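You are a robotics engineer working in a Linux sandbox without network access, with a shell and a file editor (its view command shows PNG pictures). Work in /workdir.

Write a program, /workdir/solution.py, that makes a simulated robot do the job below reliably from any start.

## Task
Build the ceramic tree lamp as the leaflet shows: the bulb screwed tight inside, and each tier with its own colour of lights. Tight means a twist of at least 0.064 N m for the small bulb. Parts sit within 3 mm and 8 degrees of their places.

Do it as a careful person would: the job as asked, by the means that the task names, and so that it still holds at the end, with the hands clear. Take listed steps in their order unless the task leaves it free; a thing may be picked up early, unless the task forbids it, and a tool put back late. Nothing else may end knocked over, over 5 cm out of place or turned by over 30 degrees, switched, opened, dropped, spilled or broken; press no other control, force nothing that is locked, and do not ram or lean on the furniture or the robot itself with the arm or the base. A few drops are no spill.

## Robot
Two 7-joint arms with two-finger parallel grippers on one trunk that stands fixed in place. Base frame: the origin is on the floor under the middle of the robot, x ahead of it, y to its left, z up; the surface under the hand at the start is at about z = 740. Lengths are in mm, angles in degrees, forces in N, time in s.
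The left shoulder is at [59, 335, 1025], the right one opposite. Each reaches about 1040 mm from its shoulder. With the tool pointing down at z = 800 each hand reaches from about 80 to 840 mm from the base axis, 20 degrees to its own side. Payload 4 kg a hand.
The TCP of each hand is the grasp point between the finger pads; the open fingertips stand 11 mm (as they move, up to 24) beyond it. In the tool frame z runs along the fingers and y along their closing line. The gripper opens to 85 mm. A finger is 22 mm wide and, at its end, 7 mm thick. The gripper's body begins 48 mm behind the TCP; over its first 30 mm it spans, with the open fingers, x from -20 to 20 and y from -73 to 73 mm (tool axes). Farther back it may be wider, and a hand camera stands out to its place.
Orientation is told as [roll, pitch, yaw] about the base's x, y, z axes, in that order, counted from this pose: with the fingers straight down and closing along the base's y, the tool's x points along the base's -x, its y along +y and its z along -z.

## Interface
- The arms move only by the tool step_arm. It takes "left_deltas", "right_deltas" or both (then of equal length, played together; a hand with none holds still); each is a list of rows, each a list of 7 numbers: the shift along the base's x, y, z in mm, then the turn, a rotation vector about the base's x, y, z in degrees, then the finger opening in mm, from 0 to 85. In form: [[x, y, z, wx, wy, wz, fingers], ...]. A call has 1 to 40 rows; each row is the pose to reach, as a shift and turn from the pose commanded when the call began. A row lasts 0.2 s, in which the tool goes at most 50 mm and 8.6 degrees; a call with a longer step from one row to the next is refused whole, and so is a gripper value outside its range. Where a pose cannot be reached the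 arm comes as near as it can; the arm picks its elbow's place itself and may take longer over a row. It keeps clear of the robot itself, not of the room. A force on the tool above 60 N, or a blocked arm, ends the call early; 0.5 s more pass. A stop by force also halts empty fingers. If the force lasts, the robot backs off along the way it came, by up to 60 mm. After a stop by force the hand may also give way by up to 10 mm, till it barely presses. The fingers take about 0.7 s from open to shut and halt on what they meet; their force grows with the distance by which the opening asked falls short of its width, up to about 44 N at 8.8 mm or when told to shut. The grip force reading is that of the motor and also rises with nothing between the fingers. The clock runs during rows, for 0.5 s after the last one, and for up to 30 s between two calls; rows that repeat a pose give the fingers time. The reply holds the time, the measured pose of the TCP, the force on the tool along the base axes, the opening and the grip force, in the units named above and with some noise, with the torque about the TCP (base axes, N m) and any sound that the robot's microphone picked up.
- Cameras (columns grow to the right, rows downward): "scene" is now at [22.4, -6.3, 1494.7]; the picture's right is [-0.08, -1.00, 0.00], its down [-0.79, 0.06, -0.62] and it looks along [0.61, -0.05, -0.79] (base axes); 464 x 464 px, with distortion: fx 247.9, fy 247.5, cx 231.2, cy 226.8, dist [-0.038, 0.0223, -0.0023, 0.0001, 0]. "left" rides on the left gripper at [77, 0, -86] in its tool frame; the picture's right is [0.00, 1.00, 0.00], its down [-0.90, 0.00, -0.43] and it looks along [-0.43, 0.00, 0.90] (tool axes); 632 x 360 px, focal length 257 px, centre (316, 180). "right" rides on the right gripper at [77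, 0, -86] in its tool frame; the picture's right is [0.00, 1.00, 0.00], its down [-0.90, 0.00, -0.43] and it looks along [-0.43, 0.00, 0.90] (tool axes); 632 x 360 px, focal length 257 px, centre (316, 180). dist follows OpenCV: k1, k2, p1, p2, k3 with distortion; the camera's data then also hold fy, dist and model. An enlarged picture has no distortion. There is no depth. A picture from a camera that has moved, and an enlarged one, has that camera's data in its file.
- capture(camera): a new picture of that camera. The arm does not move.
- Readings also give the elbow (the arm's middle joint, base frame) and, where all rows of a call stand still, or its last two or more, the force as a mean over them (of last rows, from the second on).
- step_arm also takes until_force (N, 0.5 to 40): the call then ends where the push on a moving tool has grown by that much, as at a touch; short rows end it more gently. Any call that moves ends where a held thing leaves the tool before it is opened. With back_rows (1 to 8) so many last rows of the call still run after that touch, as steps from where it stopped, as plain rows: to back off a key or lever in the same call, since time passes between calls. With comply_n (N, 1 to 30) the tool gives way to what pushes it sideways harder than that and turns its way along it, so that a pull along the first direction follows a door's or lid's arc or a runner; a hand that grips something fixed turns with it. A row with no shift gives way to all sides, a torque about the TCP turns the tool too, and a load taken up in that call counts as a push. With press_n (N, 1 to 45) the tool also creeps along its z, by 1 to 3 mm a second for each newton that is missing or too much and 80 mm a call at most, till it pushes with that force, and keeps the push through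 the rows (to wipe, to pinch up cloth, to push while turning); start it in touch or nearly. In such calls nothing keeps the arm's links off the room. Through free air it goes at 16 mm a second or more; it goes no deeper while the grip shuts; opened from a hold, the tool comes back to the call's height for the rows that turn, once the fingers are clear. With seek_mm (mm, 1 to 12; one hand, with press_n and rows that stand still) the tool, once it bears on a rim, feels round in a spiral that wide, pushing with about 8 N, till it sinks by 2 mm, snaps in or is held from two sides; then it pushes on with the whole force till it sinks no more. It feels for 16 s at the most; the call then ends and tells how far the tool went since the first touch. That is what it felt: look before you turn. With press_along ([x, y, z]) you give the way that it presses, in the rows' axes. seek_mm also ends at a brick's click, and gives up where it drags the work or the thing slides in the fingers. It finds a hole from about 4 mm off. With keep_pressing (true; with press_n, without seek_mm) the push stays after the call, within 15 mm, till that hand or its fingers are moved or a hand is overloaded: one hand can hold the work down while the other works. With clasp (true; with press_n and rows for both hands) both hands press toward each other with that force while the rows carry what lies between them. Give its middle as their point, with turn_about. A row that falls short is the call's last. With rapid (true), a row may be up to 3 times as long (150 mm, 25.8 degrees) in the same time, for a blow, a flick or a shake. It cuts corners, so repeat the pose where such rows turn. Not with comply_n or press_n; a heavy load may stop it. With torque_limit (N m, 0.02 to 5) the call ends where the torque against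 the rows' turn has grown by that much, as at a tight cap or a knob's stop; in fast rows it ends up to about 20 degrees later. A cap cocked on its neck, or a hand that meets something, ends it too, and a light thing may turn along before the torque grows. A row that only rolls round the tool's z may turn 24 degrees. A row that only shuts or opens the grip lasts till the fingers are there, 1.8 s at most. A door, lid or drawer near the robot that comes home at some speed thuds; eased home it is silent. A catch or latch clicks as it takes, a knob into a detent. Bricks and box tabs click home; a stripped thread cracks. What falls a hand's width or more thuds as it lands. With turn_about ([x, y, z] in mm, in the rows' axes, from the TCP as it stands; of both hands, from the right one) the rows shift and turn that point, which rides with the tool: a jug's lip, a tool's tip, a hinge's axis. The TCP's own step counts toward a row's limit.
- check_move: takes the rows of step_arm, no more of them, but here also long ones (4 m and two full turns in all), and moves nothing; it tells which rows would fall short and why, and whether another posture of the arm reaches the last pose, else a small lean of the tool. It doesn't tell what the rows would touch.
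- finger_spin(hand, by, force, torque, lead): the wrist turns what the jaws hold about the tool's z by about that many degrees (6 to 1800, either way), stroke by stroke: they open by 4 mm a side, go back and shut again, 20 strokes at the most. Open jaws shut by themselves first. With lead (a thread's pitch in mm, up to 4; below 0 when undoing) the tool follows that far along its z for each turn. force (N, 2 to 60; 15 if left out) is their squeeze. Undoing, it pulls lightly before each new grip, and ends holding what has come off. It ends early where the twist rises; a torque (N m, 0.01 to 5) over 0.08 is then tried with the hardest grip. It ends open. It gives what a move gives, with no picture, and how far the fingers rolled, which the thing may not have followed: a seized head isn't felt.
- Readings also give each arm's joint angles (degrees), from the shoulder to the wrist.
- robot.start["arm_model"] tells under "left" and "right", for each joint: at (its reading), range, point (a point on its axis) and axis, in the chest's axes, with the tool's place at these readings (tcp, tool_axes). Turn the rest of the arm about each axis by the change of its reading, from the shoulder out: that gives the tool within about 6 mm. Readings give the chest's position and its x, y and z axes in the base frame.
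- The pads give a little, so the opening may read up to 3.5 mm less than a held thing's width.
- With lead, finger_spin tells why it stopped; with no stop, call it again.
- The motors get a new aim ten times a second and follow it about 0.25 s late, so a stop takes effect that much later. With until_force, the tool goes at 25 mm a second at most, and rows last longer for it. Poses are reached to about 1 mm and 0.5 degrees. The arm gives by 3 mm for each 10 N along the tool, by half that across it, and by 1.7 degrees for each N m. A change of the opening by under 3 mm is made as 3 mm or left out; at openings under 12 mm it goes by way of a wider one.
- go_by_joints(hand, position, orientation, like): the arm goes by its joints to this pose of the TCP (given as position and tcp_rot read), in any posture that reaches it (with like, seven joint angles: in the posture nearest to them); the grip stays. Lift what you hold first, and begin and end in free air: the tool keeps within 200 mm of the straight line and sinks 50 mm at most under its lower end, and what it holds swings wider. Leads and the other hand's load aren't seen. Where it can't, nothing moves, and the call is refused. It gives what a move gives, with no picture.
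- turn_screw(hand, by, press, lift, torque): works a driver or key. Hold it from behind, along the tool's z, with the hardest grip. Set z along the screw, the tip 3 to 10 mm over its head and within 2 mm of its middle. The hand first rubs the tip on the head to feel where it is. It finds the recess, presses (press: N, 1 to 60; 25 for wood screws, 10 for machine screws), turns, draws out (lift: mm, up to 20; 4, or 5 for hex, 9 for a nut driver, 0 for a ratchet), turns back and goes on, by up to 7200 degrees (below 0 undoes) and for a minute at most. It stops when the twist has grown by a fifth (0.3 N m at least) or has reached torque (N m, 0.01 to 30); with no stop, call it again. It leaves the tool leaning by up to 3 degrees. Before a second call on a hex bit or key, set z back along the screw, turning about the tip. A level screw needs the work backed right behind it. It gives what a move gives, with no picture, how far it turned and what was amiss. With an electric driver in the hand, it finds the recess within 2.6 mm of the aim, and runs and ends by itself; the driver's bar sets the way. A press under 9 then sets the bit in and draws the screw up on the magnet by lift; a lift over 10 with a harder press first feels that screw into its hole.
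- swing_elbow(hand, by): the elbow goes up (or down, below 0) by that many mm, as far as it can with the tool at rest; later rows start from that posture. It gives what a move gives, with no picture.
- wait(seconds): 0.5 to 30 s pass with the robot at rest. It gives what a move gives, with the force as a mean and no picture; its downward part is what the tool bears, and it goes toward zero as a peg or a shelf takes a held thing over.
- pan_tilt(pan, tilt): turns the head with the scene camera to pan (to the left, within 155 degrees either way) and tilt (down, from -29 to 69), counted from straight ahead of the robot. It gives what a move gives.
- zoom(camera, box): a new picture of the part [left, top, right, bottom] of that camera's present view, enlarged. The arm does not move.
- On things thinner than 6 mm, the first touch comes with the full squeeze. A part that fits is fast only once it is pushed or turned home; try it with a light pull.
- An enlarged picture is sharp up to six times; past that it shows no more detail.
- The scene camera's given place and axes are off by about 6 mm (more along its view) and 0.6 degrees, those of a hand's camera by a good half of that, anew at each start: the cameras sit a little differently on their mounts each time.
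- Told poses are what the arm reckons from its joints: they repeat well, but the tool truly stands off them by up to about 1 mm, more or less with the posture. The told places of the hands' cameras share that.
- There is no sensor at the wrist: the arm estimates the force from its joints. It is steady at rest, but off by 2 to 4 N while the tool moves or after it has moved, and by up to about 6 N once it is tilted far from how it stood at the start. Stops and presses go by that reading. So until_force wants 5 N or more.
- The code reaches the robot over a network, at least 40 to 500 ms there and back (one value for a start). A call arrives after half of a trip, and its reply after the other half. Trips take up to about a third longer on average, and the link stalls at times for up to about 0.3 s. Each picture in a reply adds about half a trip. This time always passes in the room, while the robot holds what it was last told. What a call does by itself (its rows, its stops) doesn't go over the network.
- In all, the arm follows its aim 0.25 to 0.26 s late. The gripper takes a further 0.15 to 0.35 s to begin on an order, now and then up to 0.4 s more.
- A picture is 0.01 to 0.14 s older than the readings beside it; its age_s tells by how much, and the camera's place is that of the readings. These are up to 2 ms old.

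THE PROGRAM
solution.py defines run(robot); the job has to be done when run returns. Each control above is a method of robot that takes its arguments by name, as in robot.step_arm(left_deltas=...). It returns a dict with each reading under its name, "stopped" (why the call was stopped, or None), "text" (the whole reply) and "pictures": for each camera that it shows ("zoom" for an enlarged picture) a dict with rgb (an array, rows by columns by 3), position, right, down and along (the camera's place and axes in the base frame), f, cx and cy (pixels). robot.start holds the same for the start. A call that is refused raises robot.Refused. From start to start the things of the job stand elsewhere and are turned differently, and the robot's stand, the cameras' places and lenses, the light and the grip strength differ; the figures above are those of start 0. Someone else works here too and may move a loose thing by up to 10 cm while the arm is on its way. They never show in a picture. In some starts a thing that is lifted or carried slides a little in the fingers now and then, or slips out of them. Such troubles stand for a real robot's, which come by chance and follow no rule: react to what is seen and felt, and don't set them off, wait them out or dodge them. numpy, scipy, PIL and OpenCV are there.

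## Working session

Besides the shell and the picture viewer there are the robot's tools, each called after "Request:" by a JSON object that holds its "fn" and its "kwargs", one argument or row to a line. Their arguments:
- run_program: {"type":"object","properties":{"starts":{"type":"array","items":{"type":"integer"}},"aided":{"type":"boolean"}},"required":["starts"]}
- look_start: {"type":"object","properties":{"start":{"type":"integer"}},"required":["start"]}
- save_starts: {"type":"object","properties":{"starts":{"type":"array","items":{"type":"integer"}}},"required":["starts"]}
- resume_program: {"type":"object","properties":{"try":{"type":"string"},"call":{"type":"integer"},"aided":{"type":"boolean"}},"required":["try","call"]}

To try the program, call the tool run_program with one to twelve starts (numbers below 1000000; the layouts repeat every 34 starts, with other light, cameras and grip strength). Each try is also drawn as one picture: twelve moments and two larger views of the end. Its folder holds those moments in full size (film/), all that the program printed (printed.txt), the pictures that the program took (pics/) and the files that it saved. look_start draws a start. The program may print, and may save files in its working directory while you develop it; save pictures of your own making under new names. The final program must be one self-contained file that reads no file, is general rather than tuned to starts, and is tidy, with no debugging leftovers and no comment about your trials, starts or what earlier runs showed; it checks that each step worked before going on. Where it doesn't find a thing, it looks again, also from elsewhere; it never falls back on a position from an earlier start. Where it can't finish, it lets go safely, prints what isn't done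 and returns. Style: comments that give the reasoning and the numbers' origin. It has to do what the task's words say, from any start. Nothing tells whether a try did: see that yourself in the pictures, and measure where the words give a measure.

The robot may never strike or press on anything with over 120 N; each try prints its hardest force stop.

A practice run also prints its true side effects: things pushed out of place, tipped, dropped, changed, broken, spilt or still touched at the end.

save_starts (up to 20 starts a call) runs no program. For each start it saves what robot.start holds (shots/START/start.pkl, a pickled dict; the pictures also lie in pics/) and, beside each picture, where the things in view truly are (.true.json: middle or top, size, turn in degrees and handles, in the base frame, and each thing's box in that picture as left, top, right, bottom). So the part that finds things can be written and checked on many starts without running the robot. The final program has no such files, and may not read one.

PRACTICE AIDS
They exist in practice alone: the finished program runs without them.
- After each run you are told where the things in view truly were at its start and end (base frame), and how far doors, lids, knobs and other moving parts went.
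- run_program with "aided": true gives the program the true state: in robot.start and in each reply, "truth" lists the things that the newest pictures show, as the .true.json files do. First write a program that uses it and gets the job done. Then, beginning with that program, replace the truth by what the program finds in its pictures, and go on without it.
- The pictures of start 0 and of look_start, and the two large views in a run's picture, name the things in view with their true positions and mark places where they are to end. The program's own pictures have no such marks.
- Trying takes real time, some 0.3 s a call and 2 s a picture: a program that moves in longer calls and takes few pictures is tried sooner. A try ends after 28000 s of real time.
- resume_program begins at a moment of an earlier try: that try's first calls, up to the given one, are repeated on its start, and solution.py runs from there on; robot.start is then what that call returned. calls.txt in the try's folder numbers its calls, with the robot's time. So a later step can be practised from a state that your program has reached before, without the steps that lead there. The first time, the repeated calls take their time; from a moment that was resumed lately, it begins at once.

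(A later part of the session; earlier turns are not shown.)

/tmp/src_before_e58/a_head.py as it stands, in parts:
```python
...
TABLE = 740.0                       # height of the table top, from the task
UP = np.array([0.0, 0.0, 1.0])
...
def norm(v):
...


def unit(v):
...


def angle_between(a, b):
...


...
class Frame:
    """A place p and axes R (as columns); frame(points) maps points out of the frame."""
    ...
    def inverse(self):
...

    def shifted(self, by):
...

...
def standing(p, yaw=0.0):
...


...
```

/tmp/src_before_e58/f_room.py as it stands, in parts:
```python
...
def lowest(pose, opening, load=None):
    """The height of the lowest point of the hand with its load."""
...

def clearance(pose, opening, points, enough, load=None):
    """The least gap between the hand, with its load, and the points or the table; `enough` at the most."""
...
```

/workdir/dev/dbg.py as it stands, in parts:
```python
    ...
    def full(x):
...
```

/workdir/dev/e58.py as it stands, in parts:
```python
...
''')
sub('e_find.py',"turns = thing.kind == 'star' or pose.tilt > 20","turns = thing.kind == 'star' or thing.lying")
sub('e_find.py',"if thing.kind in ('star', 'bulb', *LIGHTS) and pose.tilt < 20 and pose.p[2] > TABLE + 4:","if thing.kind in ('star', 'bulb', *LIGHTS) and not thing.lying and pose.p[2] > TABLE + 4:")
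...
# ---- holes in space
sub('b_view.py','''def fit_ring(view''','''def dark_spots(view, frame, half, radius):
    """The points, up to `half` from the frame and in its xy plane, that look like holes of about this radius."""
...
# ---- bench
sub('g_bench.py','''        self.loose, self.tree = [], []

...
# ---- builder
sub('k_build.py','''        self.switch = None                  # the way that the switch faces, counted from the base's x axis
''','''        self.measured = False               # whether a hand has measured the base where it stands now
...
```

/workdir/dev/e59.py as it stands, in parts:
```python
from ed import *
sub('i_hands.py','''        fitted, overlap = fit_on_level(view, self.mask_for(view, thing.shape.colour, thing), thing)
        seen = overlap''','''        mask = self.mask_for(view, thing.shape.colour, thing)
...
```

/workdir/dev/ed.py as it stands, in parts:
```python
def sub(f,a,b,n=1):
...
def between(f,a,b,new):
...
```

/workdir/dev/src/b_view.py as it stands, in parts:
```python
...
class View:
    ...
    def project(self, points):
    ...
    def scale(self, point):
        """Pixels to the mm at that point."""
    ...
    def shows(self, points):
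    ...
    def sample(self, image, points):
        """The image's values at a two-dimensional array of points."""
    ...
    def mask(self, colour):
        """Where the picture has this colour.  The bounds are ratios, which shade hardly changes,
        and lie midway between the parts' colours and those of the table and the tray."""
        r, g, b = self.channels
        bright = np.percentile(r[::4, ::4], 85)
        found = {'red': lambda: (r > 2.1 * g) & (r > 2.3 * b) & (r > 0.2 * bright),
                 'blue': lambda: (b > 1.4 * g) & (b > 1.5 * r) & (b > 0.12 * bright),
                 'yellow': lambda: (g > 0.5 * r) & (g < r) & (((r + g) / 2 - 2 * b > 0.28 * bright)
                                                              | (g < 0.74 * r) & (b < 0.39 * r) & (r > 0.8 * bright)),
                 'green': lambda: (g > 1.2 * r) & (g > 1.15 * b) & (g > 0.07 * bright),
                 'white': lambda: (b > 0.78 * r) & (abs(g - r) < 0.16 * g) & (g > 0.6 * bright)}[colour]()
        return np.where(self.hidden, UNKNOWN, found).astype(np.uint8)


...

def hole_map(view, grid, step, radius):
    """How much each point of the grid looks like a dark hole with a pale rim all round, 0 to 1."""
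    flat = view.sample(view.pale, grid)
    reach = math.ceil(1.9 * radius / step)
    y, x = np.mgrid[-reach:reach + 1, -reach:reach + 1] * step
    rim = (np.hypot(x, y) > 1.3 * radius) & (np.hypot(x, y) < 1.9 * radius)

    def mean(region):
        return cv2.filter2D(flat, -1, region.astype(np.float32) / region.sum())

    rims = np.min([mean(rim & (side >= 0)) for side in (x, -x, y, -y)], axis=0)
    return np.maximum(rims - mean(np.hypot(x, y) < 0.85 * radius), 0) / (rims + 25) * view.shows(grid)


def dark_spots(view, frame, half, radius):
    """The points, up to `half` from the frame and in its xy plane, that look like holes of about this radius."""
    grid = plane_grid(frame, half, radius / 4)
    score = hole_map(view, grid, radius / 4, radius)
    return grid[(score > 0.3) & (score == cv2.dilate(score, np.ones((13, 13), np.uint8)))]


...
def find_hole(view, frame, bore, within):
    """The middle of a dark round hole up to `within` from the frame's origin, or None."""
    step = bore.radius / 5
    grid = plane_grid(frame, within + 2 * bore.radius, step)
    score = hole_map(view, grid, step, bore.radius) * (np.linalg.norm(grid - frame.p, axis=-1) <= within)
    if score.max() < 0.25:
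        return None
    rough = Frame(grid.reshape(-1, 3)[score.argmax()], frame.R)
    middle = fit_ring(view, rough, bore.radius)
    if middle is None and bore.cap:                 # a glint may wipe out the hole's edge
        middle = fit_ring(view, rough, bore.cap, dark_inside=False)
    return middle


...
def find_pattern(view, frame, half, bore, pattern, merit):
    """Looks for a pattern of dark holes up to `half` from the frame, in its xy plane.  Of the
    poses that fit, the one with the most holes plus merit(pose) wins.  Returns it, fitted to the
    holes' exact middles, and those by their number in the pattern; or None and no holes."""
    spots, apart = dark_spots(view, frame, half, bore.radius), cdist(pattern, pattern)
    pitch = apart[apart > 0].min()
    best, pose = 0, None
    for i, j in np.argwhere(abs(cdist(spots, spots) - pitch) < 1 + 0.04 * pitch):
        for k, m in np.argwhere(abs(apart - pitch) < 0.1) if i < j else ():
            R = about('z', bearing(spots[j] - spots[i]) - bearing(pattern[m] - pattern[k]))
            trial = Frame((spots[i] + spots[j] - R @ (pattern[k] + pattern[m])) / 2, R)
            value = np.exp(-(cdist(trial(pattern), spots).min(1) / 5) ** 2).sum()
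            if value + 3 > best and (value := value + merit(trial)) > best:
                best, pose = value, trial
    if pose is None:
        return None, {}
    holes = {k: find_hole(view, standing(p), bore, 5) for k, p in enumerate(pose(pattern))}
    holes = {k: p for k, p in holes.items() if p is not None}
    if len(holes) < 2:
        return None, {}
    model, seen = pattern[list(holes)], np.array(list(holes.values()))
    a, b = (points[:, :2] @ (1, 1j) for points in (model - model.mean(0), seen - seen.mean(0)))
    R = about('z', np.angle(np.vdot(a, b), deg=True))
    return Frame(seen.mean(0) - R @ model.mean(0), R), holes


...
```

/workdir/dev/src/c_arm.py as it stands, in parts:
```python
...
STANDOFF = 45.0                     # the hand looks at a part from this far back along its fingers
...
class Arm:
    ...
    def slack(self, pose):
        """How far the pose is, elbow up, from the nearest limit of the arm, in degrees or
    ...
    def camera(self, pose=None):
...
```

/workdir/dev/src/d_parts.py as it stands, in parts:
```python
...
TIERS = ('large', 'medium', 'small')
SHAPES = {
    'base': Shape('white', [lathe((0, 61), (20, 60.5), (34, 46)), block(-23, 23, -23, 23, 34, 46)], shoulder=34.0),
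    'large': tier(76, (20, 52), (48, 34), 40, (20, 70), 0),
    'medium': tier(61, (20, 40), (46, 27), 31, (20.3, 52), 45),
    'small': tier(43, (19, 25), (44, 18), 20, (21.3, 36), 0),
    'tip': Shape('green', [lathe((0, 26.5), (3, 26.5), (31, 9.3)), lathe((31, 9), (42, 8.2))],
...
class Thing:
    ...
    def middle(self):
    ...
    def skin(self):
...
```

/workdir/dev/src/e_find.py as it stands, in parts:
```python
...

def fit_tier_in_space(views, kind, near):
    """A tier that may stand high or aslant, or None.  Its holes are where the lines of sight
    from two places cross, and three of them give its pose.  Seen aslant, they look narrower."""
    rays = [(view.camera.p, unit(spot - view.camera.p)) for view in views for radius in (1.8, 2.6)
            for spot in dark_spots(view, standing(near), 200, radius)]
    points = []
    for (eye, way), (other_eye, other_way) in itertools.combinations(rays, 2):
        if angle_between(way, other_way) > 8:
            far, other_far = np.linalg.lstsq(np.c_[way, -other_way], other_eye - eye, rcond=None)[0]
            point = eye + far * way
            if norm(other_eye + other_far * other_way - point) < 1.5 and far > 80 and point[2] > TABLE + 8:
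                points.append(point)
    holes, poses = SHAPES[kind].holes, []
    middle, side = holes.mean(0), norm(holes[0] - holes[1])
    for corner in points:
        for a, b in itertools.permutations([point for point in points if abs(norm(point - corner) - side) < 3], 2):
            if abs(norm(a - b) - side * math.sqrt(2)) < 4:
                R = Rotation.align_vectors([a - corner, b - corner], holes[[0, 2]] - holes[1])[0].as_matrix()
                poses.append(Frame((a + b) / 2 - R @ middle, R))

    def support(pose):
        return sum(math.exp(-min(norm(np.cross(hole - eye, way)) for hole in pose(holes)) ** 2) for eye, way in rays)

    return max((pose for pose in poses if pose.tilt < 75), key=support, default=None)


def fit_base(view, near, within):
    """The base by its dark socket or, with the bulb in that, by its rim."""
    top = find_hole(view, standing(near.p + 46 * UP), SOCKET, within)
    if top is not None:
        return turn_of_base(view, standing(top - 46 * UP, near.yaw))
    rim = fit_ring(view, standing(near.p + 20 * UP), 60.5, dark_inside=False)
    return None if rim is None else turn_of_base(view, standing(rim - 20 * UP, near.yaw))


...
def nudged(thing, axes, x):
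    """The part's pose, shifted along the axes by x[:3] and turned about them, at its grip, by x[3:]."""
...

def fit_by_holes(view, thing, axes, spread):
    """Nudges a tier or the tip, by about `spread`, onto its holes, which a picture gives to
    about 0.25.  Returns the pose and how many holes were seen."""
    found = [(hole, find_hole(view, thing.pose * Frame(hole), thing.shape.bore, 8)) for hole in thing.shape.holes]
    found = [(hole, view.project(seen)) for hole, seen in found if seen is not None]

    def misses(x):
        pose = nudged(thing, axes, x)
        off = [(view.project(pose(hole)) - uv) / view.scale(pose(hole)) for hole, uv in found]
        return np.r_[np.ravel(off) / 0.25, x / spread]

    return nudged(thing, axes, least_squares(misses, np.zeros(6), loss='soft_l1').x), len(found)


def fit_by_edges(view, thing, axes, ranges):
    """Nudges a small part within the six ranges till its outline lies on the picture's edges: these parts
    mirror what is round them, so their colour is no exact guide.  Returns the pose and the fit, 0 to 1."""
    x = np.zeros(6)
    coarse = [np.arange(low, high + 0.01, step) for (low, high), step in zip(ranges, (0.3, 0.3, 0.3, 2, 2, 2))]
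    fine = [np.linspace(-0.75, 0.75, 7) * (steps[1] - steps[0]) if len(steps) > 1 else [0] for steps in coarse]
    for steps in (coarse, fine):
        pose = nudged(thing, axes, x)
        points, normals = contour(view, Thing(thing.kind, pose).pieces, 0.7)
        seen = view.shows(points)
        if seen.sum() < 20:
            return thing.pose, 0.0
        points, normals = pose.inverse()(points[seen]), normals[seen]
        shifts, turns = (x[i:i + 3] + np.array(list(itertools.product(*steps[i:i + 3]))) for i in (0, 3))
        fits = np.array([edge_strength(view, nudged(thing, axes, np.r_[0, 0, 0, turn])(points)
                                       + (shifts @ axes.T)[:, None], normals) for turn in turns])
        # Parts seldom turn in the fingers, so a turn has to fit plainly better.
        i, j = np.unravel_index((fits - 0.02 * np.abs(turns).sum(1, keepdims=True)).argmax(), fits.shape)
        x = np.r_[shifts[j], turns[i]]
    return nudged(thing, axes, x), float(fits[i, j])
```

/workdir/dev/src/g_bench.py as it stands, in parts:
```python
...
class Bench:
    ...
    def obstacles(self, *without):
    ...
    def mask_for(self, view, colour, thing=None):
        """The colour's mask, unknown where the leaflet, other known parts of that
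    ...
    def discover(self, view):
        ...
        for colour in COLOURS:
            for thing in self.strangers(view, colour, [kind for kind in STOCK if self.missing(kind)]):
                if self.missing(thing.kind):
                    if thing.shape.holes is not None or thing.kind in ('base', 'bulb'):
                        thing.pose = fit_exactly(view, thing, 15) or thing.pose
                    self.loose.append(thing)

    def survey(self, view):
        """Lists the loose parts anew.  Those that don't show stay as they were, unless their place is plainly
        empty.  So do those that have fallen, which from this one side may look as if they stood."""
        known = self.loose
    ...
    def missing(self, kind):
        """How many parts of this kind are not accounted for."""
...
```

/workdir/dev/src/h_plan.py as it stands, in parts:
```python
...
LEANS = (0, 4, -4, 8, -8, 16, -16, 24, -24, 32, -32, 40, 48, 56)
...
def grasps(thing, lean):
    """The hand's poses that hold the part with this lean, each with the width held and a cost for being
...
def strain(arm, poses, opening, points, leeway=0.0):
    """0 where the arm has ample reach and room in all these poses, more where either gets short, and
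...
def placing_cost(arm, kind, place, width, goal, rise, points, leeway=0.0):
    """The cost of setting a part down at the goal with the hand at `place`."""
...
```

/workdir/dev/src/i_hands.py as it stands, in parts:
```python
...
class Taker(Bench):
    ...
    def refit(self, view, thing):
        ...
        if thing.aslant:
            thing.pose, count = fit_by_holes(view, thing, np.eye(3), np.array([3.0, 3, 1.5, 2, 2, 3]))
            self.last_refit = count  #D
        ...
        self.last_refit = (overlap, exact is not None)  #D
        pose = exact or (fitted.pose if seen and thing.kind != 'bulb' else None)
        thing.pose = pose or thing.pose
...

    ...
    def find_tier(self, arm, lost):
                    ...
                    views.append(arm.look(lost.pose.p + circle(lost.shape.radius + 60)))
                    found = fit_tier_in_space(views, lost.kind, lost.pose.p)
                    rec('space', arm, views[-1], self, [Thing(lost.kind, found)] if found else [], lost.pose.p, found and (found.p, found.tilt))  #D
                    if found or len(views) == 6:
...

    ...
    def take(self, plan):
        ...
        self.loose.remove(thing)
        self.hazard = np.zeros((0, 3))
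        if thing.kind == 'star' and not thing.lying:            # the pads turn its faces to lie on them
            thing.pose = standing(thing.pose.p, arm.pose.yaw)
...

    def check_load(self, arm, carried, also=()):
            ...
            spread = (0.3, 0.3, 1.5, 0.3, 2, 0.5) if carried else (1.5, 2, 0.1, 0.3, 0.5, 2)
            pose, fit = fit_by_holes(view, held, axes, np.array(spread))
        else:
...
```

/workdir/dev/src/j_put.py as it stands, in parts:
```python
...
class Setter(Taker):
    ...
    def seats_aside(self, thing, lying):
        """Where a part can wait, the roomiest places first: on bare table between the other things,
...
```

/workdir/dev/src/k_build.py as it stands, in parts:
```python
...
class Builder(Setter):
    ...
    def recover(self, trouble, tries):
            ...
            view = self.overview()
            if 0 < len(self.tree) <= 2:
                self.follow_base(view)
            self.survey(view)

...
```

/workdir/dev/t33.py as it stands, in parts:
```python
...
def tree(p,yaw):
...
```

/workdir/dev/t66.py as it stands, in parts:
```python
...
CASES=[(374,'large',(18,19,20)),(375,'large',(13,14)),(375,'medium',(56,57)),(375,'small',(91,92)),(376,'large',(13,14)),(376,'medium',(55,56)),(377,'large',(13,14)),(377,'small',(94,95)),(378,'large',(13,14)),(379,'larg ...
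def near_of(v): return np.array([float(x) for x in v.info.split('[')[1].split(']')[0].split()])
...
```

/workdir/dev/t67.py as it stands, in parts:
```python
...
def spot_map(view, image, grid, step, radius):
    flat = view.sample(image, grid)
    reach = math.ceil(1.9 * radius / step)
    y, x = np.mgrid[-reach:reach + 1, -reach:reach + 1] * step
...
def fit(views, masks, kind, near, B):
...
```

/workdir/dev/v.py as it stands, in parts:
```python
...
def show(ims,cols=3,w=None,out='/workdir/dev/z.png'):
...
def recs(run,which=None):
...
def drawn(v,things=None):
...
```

View /workdir/dev/z.png

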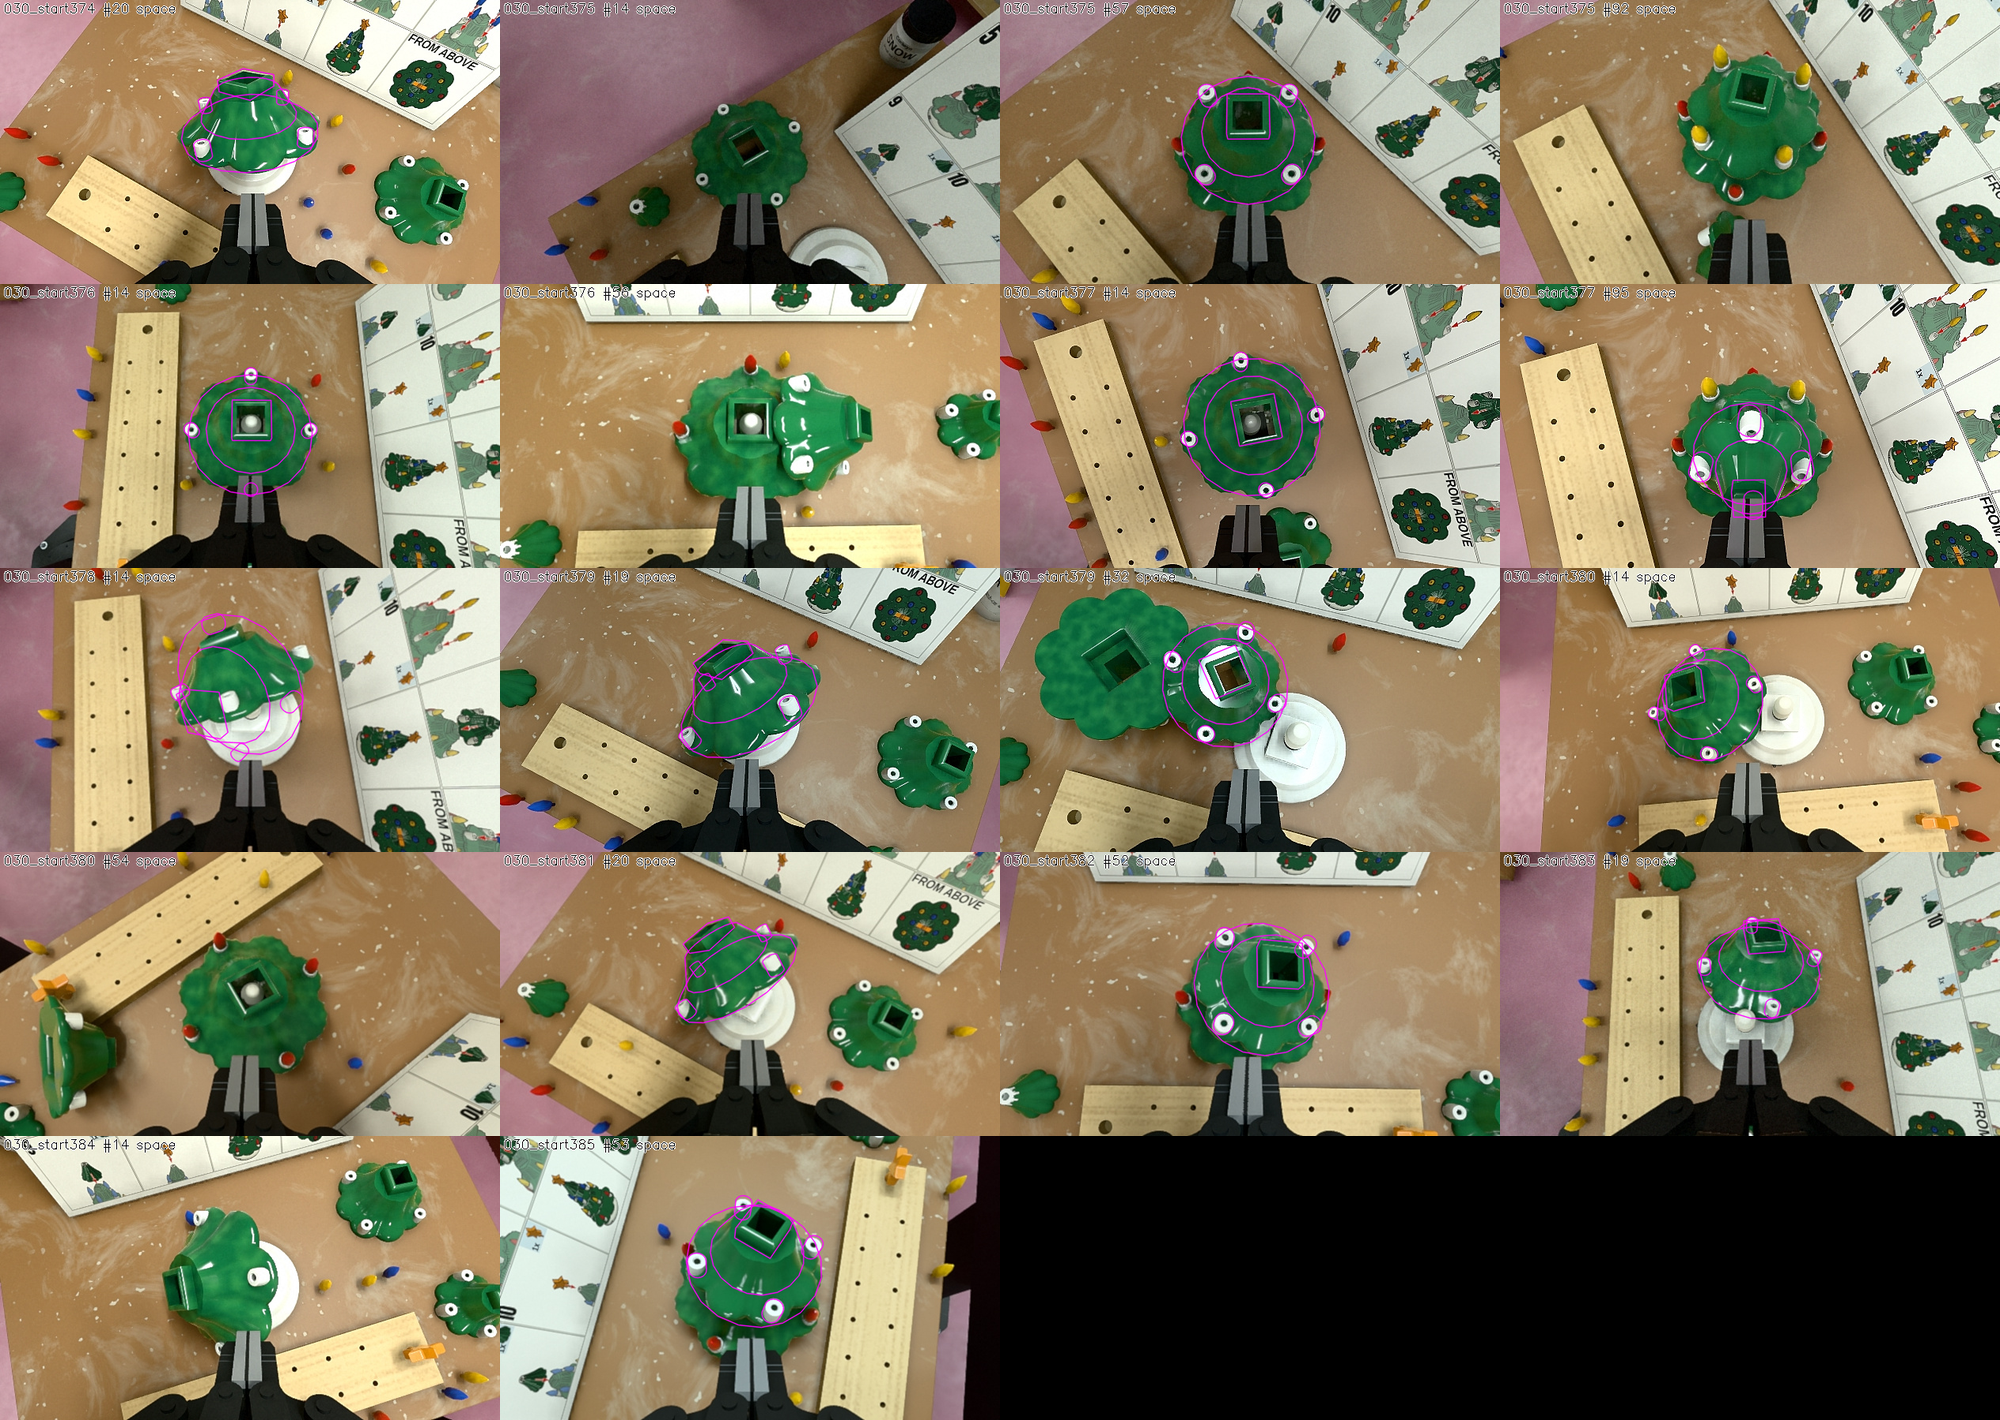

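```bash
cd /workdir/dev; rm -rf /tmp/src_before_e60; cp -r src /tmp/src_before_e60; cat ed.py; cat > e60.py <<'EOF'
from ed import *
sub('b_view.py', """                 'white': lambda: (b > 0.78 * r) & (abs(g - r) < 0.16 * g) & (g > 0.6 * bright)}[colour]()""",
"""                 'white': lambda: (b > 0.78 * r) & (abs(g - r) < 0.16 * g) & (g > 0.6 * bright),
                 'shaded white': lambda: (b > 0.75 * r) & (b > 0.72 * g) & (g > 0.9 * r) & (g > 0.42 * bright)}[colour]()""")
sub('b_view.py', """def hole_map(view, grid, step, radius):""", """def hole_map(view, image, grid, step, radius):""")
sub('b_view.py', """    flat = view.sample(view.pale, grid)
    reach""", """    flat = view.sample(image, grid)
    reach""")
sub('b_view.py', """def dark_spots(view, frame, half, radius):""", """def dark_spots(view, image, frame, half, radius):""")
sub('b_view.py', """hole_map(view, grid, radius / 4, radius)""", """hole_map(view, image, grid, radius / 4, radius)""")
sub('b_view.py', """hole_map(view, grid, step, bore.radius)""", """hole_map(view, view.pale, grid, step, bore.radius)""")
sub('b_view.py', """dark_spots(view, frame, half, bore.radius)""", """dark_spots(view, view.pale, frame, half, bore.radius)""")
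between('e_find.py', 'def fit_tier_in_space', 'def fit_base', '''def crossings(rays):
    """The points over the table where lines of sight, (eye, way) each, from two places pass within 5 of each other."""
    points = []
    for (eye, way), (other_eye, other_way) in itertools.combinations(rays, 2):
        if angle_between(way, other_way) > 8:
            far, other_far = np.linalg.lstsq(np.c_[way, -other_way], other_eye - eye, rcond=None)[0]
            point = eye + far * way
            fresh = all(norm(point - other) > 3 for other in points)
            if fresh and norm(other_eye + other_far * other_way - point) < 5 and far > 80 and point[2] > TABLE + 8:
                points.append(point)
    return points


def fit_tier_in_space(views, whites, greens, kind, near):
    """A tier that may stand high or aslant, or None.  Its white sockets are where lines of
    sight cross, three of them give its pose, and its outline has to be green in every view."""
    rays = [(view.camera.p, unit(spot - view.camera.p)) for view, white in zip(views, whites) for z in (near[2], TABLE + 20)
            for spot in dark_spots(view, np.float32(255 * (white != 1)), standing((*near[:2], z)), 220, 7.5)]
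    shape, points, fits = SHAPES[kind], crossings(rays), []
    marks = shape.sockets - 4 * UP                      # the middle of what shows of a socket
    side = norm(marks[0] - marks[1])

    def support(pose):
        return sum(math.exp(-(np.linalg.norm(np.cross(pose(marks) - eye, way), axis=1).min() / 4) ** 2) for eye, way in rays)

    def bare(view, green, skin):
        u, v = view.project(skin[view.shows(skin)]).astype(int).T
        return np.sum(green[v, u] == 0) / max(len(u), 1)

    for corner in points:
        for a, b in itertools.permutations([point for point in points if abs(norm(point - corner) - side) < 9], 2):
            if abs(norm(a - b) - side * math.sqrt(2)) < 11:
                R = Rotation.align_vectors([a - corner, b - corner], marks[[0, 2]] - marks[1])[0].as_matrix()
                pose = Frame((a + b) / 2 - R @ marks.mean(0), R)
                amiss = max(bare(view, green, pose(shape.skin[::5])) for view, green in zip(views, greens))
                if pose.tilt < 80 and amiss < 0.25:
                    fits.append((support(pose) * (1 - 2 * amiss), pose))
    if not fits:
        return None
    rough = Thing(kind, max(fits, key=lambda fit: fit[0])[1])
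    return fit_by_holes(views, rough, np.eye(3), np.array([3.0, 3, 3, 4, 4, 4]))[0]


''')
between('e_find.py', 'def fit_by_holes', 'def fit_by_edges', '''def fit_by_holes(views, thing, axes, spread):
    """Nudges a tier or the tip, by about `spread`, onto its holes, which a picture gives to
    about 0.25.  Returns the pose and how many holes were seen."""
    found = [(view, hole, view.project(seen)) for view in views for hole in thing.shape.holes
             if (seen := find_hole(view, thing.pose * Frame(hole), thing.shape.bore, 8)) is not None]

    def misses(x):
        pose = nudged(thing, axes, x)
        off = [(view.project(pose(hole)) - uv) / view.scale(pose(hole)) for view, hole, uv in found]
        return np.r_[np.ravel(off) / 0.25, x / spread]

    return nudged(thing, axes, least_squares(misses, np.zeros(6), loss='soft_l1').x), len(found)


''')
sub('i_hands.py', "fit_by_holes(view, thing, np.eye(3), np.array([3.0, 3, 1.5, 2, 2, 3]))", "fit_by_holes([view], thing, np.eye(3), np.array([3.0, 3, 3, 4, 4, 4]))")
sub('i_hands.py', "fit_by_holes(view, held,", "fit_by_holes([view], held,")
sub('k_build.py', "fit_by_holes(view, thing,", "fit_by_holes([view], thing,")
sub('i_hands.py', "(fitted.pose if seen and thing.kind != 'bulb' else None)", "(fitted.pose if seen and thing.kind not in ('bulb', *TIERS) else None)")
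EOF
python3 e60.py
cat > t68.py <<'EOF'
from t66 import *
ims=[]
for run,k,ns in CASES:
    V=list(recs(f'030_start{run}',ns)); t0=time.time()
    p=fit_tier_in_space(V,[v.B.mask_for(v,'shaded white') for v in V],[v.B.mask_for(v,'green') for v in V],k,near_of(V[0]))
    print(run,k,len(V),p and (Thing(k,p).middle.round(),round(p.tilt,1),fit_by_holes(V,Thing(k,p),np.eye(3),np.full(6,3.))[1]),round(time.time()-t0,1))
    if p: ims.append(drawn(V[-1],[Thing(k,p)]))
show(ims,4,500)
EOF
python3 t68.py
```

```text
def sub(f,a,b,n=1):
    f='/workdir/dev/'+(f if '/' in f or f in ('dbg.py','v.py') else 'src/'+f); s=open(f).read(); assert s.count(a)==n,(f,a,s.count(a)); open(f,'w').write(s.replace(a,b))
def between(f,a,b,new):
    f='/workdir/dev/src/'+f; s=open(f).read(); assert s.count(a)==1,(a,s.count(a)); i=s.index(a); j=s.index(b,i+1) if b else len(s); open(f,'w').write(s[:i]+new+s[j:])
374 large 3 (array([ 732., -129.,  826.]), 42.6, 7) 1.3
375 large 2 None 0.1
375 medium 2 (array([ 728., -219.,  852.]), 0.4, 8) 0.4
375 small 2 None 0.1
376 large 2 (array([ 689., -188.,  804.]), 0.2, 7) 0.2
376 medium 2 (array([ 628., -245.,  815.]), 42.2, 2) 0.3
377 large 2 (array([ 714., -137.,  814.]), 4.4, 8) 0.2
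377 small 2 (array([ 673., -153.,  882.]), 50.1, 6) 0.2
378 large 2 (array([ 630., -130.,  818.]), 52.0, 3) 0.2
379 large 3 (array([ 645., -234.,  830.]), 43.6, 7) 0.8
379 medium 2 (array([ 693., -213.,  818.]), 18.3, 8) 0.3
380 large 2 (array([743., -30., 790.]), 15.6, 8) 0.4
380 medium 3 None 0.1
381 large 3 (array([ 738., -237.,  818.]), 51.5, 2) 0.9
382 medium 2 (array([ 569., -157.,  856.]), 14.6, 8) 0.8
383 large 2 (array([682., -70., 796.]), 20.7, 6) 0.3
384 large 2 None 0.1
385 medium 2 (array([464., 250., 856.]), 14.9, 8) 0.3
```

View /workdir/dev/z.png

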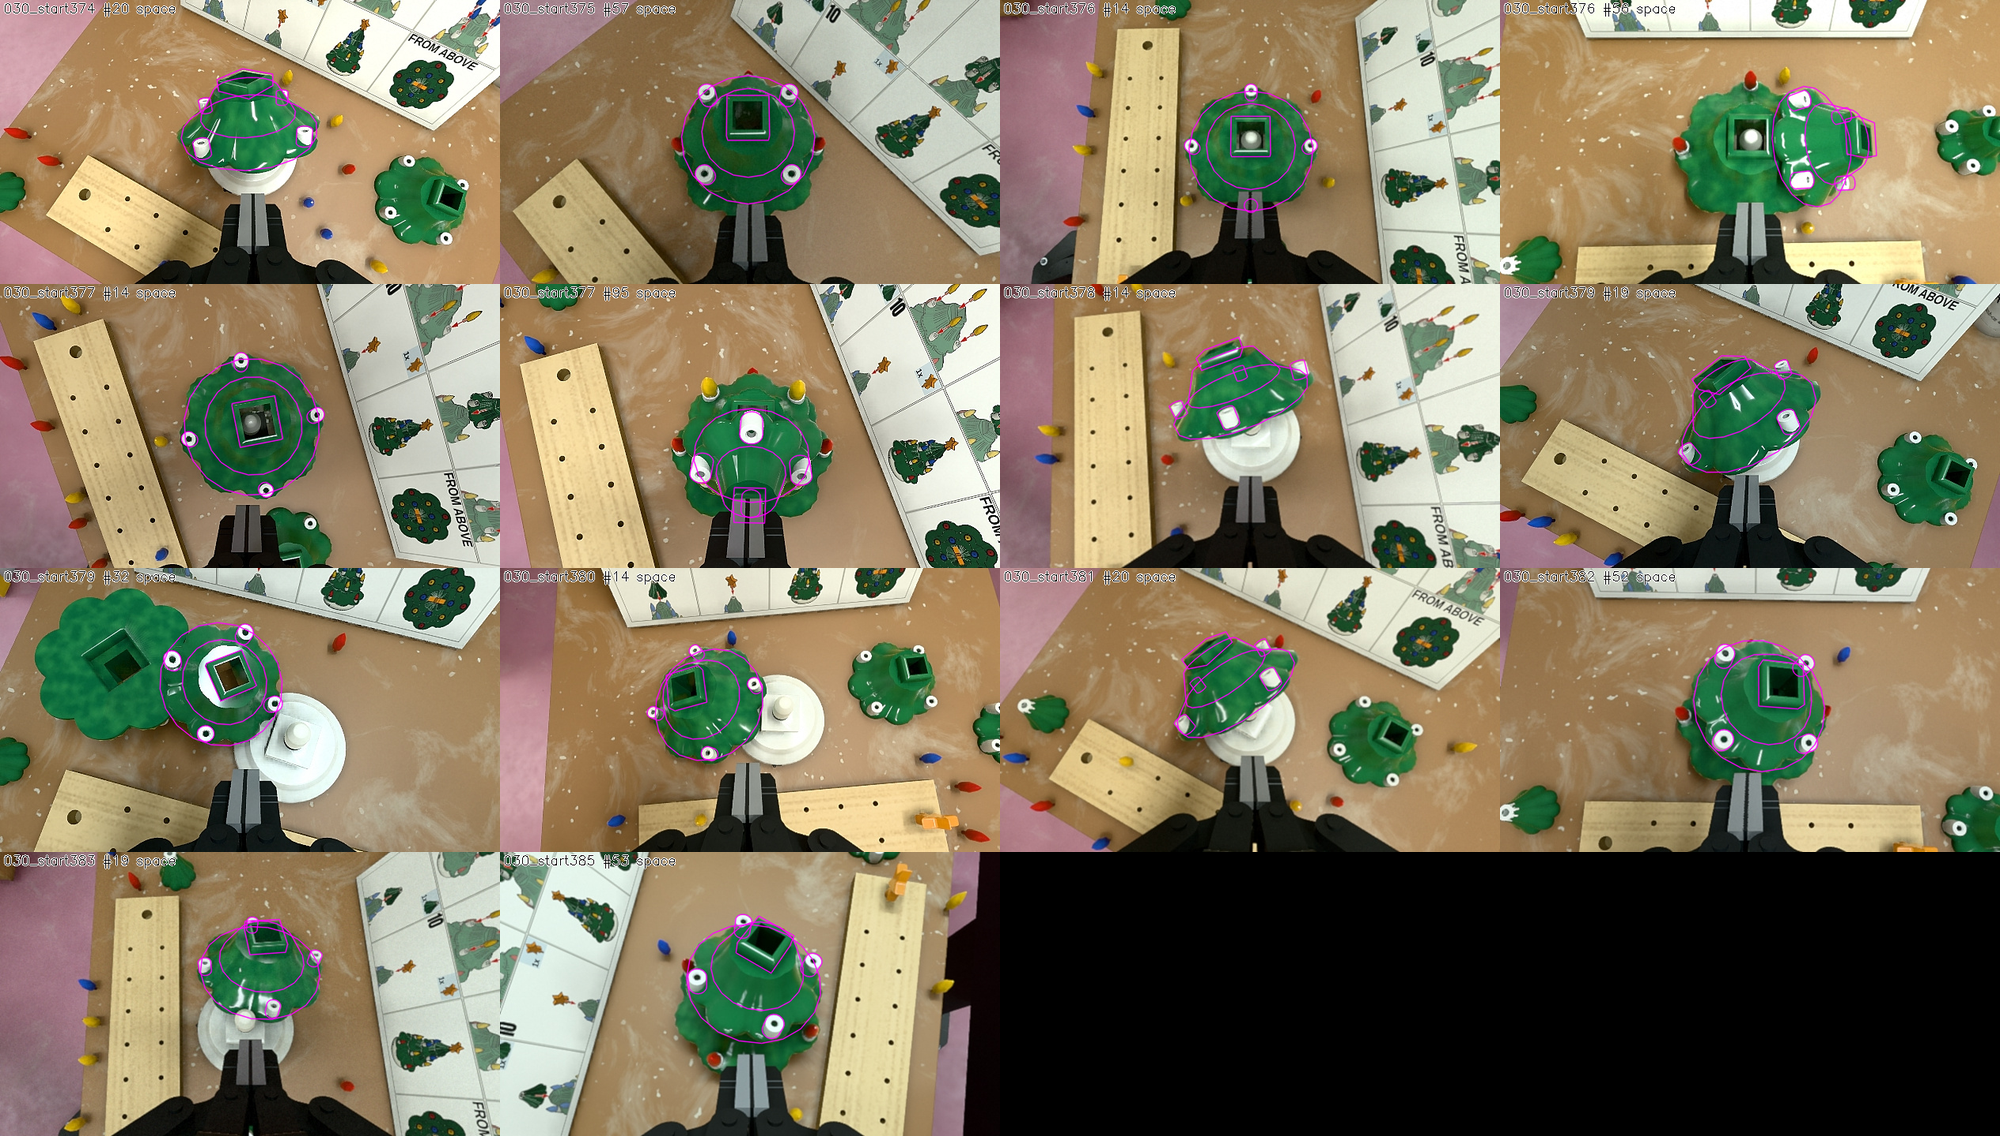

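```bash
cd /workdir/dev; cat > e61.py <<'EOF'
from ed import *
sub('i_hands.py', """                    found = fit_tier_in_space(views, lost.kind, lost.pose.p)
""", """                    whites, greens = ([self.mask_for(view, colour) for view in views] for colour in ('shaded white', 'green'))
                    found = fit_tier_in_space(views, whites, greens, lost.kind, lost.pose.p)
""")
sub('i_hands.py', """        self.hazard = np.zeros((0, 3))
""", "")
sub('g_bench.py', """                if self.missing(thing.kind):
                    if thing.shape.holes is not None or""", """                inside = (thing.kind in TIERS and self.tree         # no tier can stand level within the base's rim
                          and norm(thing.pose.p - self.tree[0].pose.p) < 45 + thing.shape.radius)
                if self.missing(thing.kind) and not inside:
                    if thing.shape.holes is not None or""")
sub('g_bench.py', """                    self.loose.append(thing)

    def survey""", """                    self.loose.append(thing)
        if not any(map(self.missing, TIERS)):
            self.hazard = np.zeros((0, 3))

    def survey""")
sub('k_build.py', """            if 0 < len(self.tree) <= 2:
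""", """            if 0 < len(self.tree) <= 2 and not (len(self.hazard) or any(thing.aslant for thing in self.loose)):
""")
EOF
python3 e61.py; grep -n -A40 "DROP yellow" ../runs/030_start385/log.txt | cut -c1-170 | head -50; cat t61.py; python3 sr.py 1 1400 030_start385 $(grep " over " ../runs/030_start385/log.txt | tail -1 | sed 's/.*#\([0-9]*\).*/\1/')
```

```text
123:  607 DROP yellow light 60 [410.1 302.0 869.8]
124-Trying again: the yellow light has slipped out.
125-  610 TROUBLE ([414.8 280.4 910.6] 0.00)
126-  619   #63 over 11
127-  619 == step yellow after call 325
128-  619 take yellow light left 2.11 [299.9 -4.0 -0.0] [247.9 86.1 780.1] 12.40 16.00
129-  637   #64 wide
130-  637   #65 close (0.95 False) [-0.4 -0.1 0.0] 0.00
131-  643   #66 gripped 0.68 [0.1 -0.2 0.0] [0.0 0.0 0.0] 12.70
132-  646 put yellow light [492.2 220.3 831.3] [299.8 -4.3 -0.2]
133-  649   #67 hover 0.82 [-0.0 -0.4 -0.1] [0.0 0.0 0.0] 12.70
134-  649   #68 mouth [0.1 -0.1 0.0]
135-  657   #69 deep None [-0.2 -0.5 0.7] [1.2 1.6 -0.1]
136-  661   #70 placed 0.95 0.69 [-0.1 -0.2 0.0] [-0.0 -0.3 0.0]
137-  661 == step yellow after call 349
138-  661 take yellow light left 1.84 [44.9 -4.0 -0.0] [276.2 518.1 780.1] 12.40 16.00
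139-  672   #71 wide
140-  672   #72 close (0.96 False) [-0.0 -0.2 0.0] 0.00
141-  678   #73 gripped 0.62 [-0.2 -1.1 0.0] [0.0 0.0 0.0] 12.00
142-  679 put yellow light [422.6 244.0 831.3] [29.8 -4.1 0.0]
143-  683   #74 hover 0.82 [0.0 0.0 -0.0] [0.0 0.0 0.0] 12.00
144-  683   #75 mouth [0.4 0.5 0.0]
145-  691   #76 deep None [-0.2 -0.3 1.5] [1.1 -0.9 -0.1]
146-  695   #77 placed 0.94 0.66 [-0.6 -0.4 0.0] [-0.1 -0.2 0.0]
147-  695 == step yellow after call 373
148-  695 take yellow light left 2.68 [329.9 -8.0 -0.0] [257.4 198.3 780.0] 12.40 16.00
149-  701   #78 wide
150-  701   #79 close (0.94 False) [-0.0 -0.2 0.0] 0.00
151-  708   #80 gripped 0.55 [-0.1 -1.4 0.0] [0.0 0.0 0.0] 12.30
152-  710 put yellow light [515.9 289.9 831.3] [14.8 -8.4 -0.1]
153-  716   #81 hover 0.70 [-0.0 -0.1 0.2] [0.0 0.0 0.0] 12.30
154-  716   #82 mouth [0.0 0.1 0.0]
155-  724   #83 deep None [0.5 -1.0 1.0] [0.4 -2.1 0.9]
156-  728   #84 placed 0.95 0.67 [0.5 -0.1 0.0] [0.4 -0.1 0.0]
157-  728 == step yellow after call 397
158-Trying again: no hand can bring the yellow light to its place.
159-  728 TROUBLE ([525.1 293.0 916.7] 21.20)
160-  761   #85 over 8
161-  761 == step yellow after call 408
162-Trying again: no hand can bring the yellow light to its place.
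163-  761 TROUBLE None
from v import *
import time
v=next(recs('028_start368',[3])); B=v.B
for a in B.arms: a.load=None
def take(plan):
    print('take',plan.thing,plan.arm.side,round(plan.cost,1),np.round(attitude(plan.grasp)),plan.width,plan.spread); B.loose.remove(plan.thing); B.cur=plan
def set_aside(arm,seat):
    hand=B.cur.thing.pose.inverse()*B.cur.grasp; pts=B.obstacles()
    g=min(seat.poses,key=lambda g:placing_cost(arm,B.cur.thing.kind,g*hand,B.cur.width,g,26,pts)); print(' set',g.p); B.loose.append(Thing(B.cur.thing.kind,g))
B.take,B.set_aside=take,set_aside
t=time.time(); B.bring('bulb',B.seat_for('bulb'),True); print(time.time()-t)
```

View /workdir/dev/z.png

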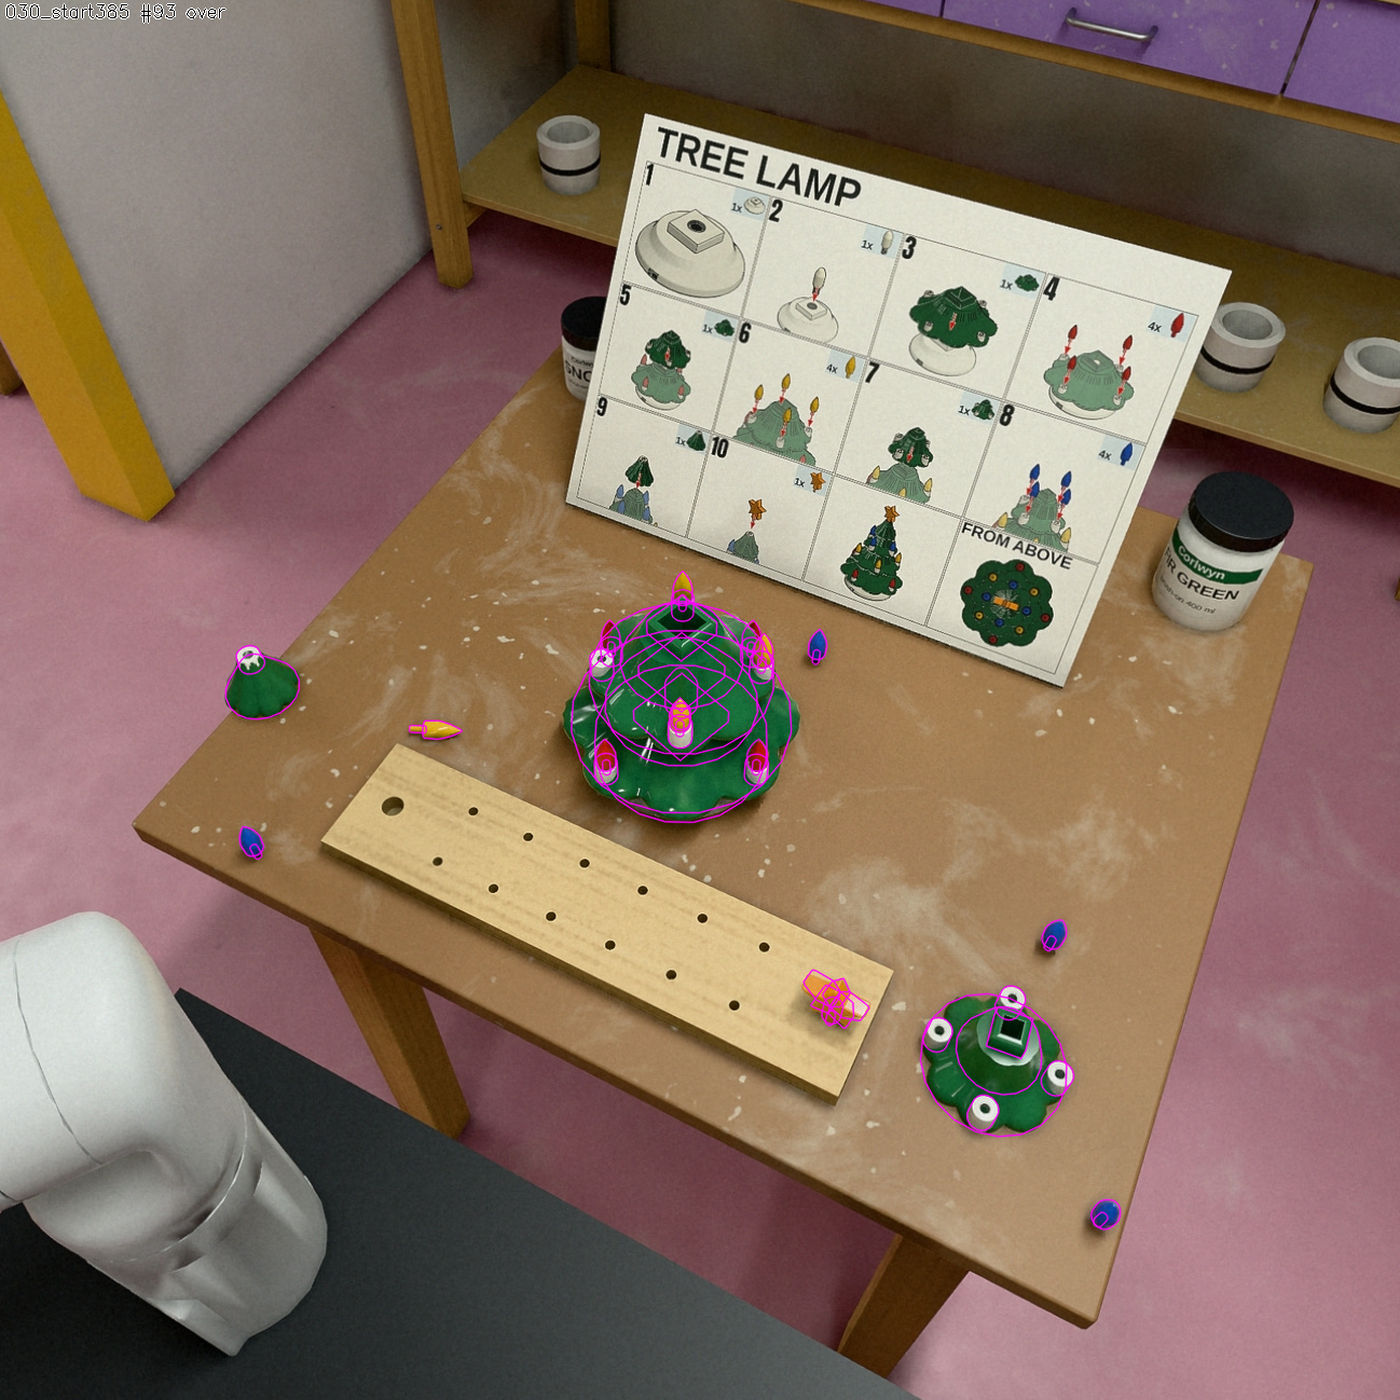

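```bash
cd /workdir/dev; cat > t69.py <<'EOF'
from v import *
import time
v=next(recs('030_start385',[93])); B=v.B
for a in B.arms: a.load=None
t=[x for x in B.loose if x.lying][0]; print(t.pose.p,t.pose.R[:,2])
holes=B.seats_aside(t,False); print([h.poses[0].p for h in holes])
pts=B.obstacles(t); arm=B.arms[0]
for lean in LEANS:
    best=[]
    for g,w,c in grasps(t,lean):
        back=-STANDOFF*g.R[:,2]; poses=[g,g.shifted(back/2),g.shifted(back),g.shifted(30*UP)]
        s=strain(arm,poses,w+8,pts); cl=clearance(g,w+5,np.vstack([pts,t.skin]),1)
        hand=t.pose.inverse()*g
        pc=min(placing_cost(arm,t.kind,goal*hand,w,goal,26,pts) for h in holes[:3] for goal in h.poses) if s<math.inf else None
        best.append((round(s,1),round(cl,1),pc and round(pc,1),round(arm.slack(g)),round(lowest(g,w+8)-TABLE,1)))
    print(lean,best[:6])
EOF
python3 t69.py | sed 's/np.float64//g'
```

```text
[391.22 444.47 746.6 ] [ 0.41 -0.91  0.  ]
[array([348.35, 189.96, 747.  ]), array([348.57, 361.96, 747.  ]), array([305.35, 190.01, 747.  ]), array([305.4 , 233.01, 747.  ]), array([305.46, 276.01, 747.  ]), array([305.57, 362.01, 747.  ])]
0 [((6.9), 1, inf, 9, (1.3)), ((1.9), 1, inf, 9, (3.3)), ((1.7), 1, inf, 9, (4.8)), ((6.9), 1, inf, 9, (1.3)), ((1.9), 1, inf, 9, (3.3)), ((1.7), 1, inf, 9, (4.8))]
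4 [((7.3), (0.6), inf, 8, (0.7)), ((2.2), 1, inf, 8, (2.7)), ((2.0), 1, inf, 9, (4.2)), ((6.9), (0.6), inf, 10, (0.7)), ((1.9), 1, inf, 11, (2.7)), ((1.2), 1, inf, 11, (4.2))]
-4 [((6.9), (0.6), inf, 10, (0.7)), ((1.9), 1, inf, 11, (2.7)), ((1.2), 1, inf, 11, (4.2)), ((7.3), (0.6), inf, 8, (0.7)), ((2.2), 1, inf, 8, (2.7)), ((2.0), 1, inf, 9, (4.2))]
8 [(inf, (0.1), None, 9, (0.2)), ((2.4), 1, inf, 9, (2.2)), ((2.2), 1, inf, 9, (3.7)), (inf, (0.1), None, 13, (0.2)), ((1.9), 1, (inf), 13, (2.2)), ((1.2), 1, (inf), 13, (3.7))]
-8 [(inf, (-1.9), None, 13, (0.2)), (inf, (-1.9), None, 13, (2.2)), (inf, (-1.9), None, 13, (3.7)), (inf, (0.1), None, 9, (0.2)), ((2.4), 1, inf, 9, (2.2)), ((2.2), 1, inf, 9, (3.7))]
16 [(inf, (-0.8), None, 13, (-0.7)), ((6.4), 1, inf, 13, (1.2)), ((2.1), 1, inf, 14, (2.6)), (inf, (-0.8), None, 16, (-0.7)), ((6.4), 1, (inf), 16, (1.2)), ((1.7), 1, (inf), 16, (2.6))]
-16 [(inf, (-6.0), None, 19, (-0.7)), (inf, (-6.0), None, 20, (1.2)), (inf, (-6.0), None, 20, (2.6)), (inf, (-0.8), None, 13, (-0.7)), ((6.4), 1, inf, 13, (1.2)), ((2.1), 1, inf, 14, (2.6))]
24 [(inf, (-1.6), None, 6, (-1.5)), (inf, (0.2), None, 7, (0.3)), ((7.1), 1, inf, 7, (1.7)), (inf, (-1.6), None, 6, (-1.5)), (inf, (0.2), None, 6, (0.3)), ((3.1), 1, (inf), 6, (1.7))]
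-24 [(inf, (-6.0), None, 27, (-1.5)), (inf, (-6.0), None, 27, (0.3)), (inf, (-6.0), None, 27, (1.7)), (inf, (-1.6), None, 19, (-1.5)), (inf, (0.2), None, 20, (0.3)), ((6.3), 1, inf, 20, (1.7))]
32 [(inf, (-2.2), None, -3, (-2.2)), (inf, (-0.5), None, -3, (-0.5)), (inf, (0.7), None, -3, (0.8)), (inf, (-6.0), None, 0, (-2.2)), (inf, (-6.0), None, 0, (-0.5)), (inf, (-6.0), None, 0, (0.8))]
-32 [(inf, (-6.0), None, 34, (-2.2)), (inf, (-6.0), None, 34, (-0.5)), (inf, (-6.0), None, 34, (0.8)), (inf, (-2.2), None, 26, (-2.2)), (inf, (-0.5), None, 26, (-0.5)), (inf, (0.7), None, 26, (0.8))]
40 [(inf, (-2.7), None, -9, (-2.6)), (inf, (-1.2), None, -9, (-1.1)), (inf, (-0.0), None, -9, (0.0)), (inf, (-6.0), None, -5, (-2.6)), (inf, (-6.0), None, -4, (-1.1)), (inf, (-6.0), None, -4, (0.0))]
48 [(inf, (-3.5), None, -13, (-3.5)), (inf, (-2.2), None, -13, (-2.1)), (inf, (-1.2), None, -13, (-1.1)), (inf, (-6.0), None, -8, (-3.5)), (inf, (-6.0), None, -7, (-2.1)), (inf, (-6.0), None, -7, (-1.1))]
56 [(inf, (-6.0), None, -16, (-4.1)), (inf, (-6.0), None, -16, (-3.0)), (inf, (-6.0), None, -16, (-2.1)), (inf, (-6.0), None, -10, (-4.1)), (inf, (-6.0), None, -9, (-3.0)), (inf, (-6.0), None, -9, (-2.1))]
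```

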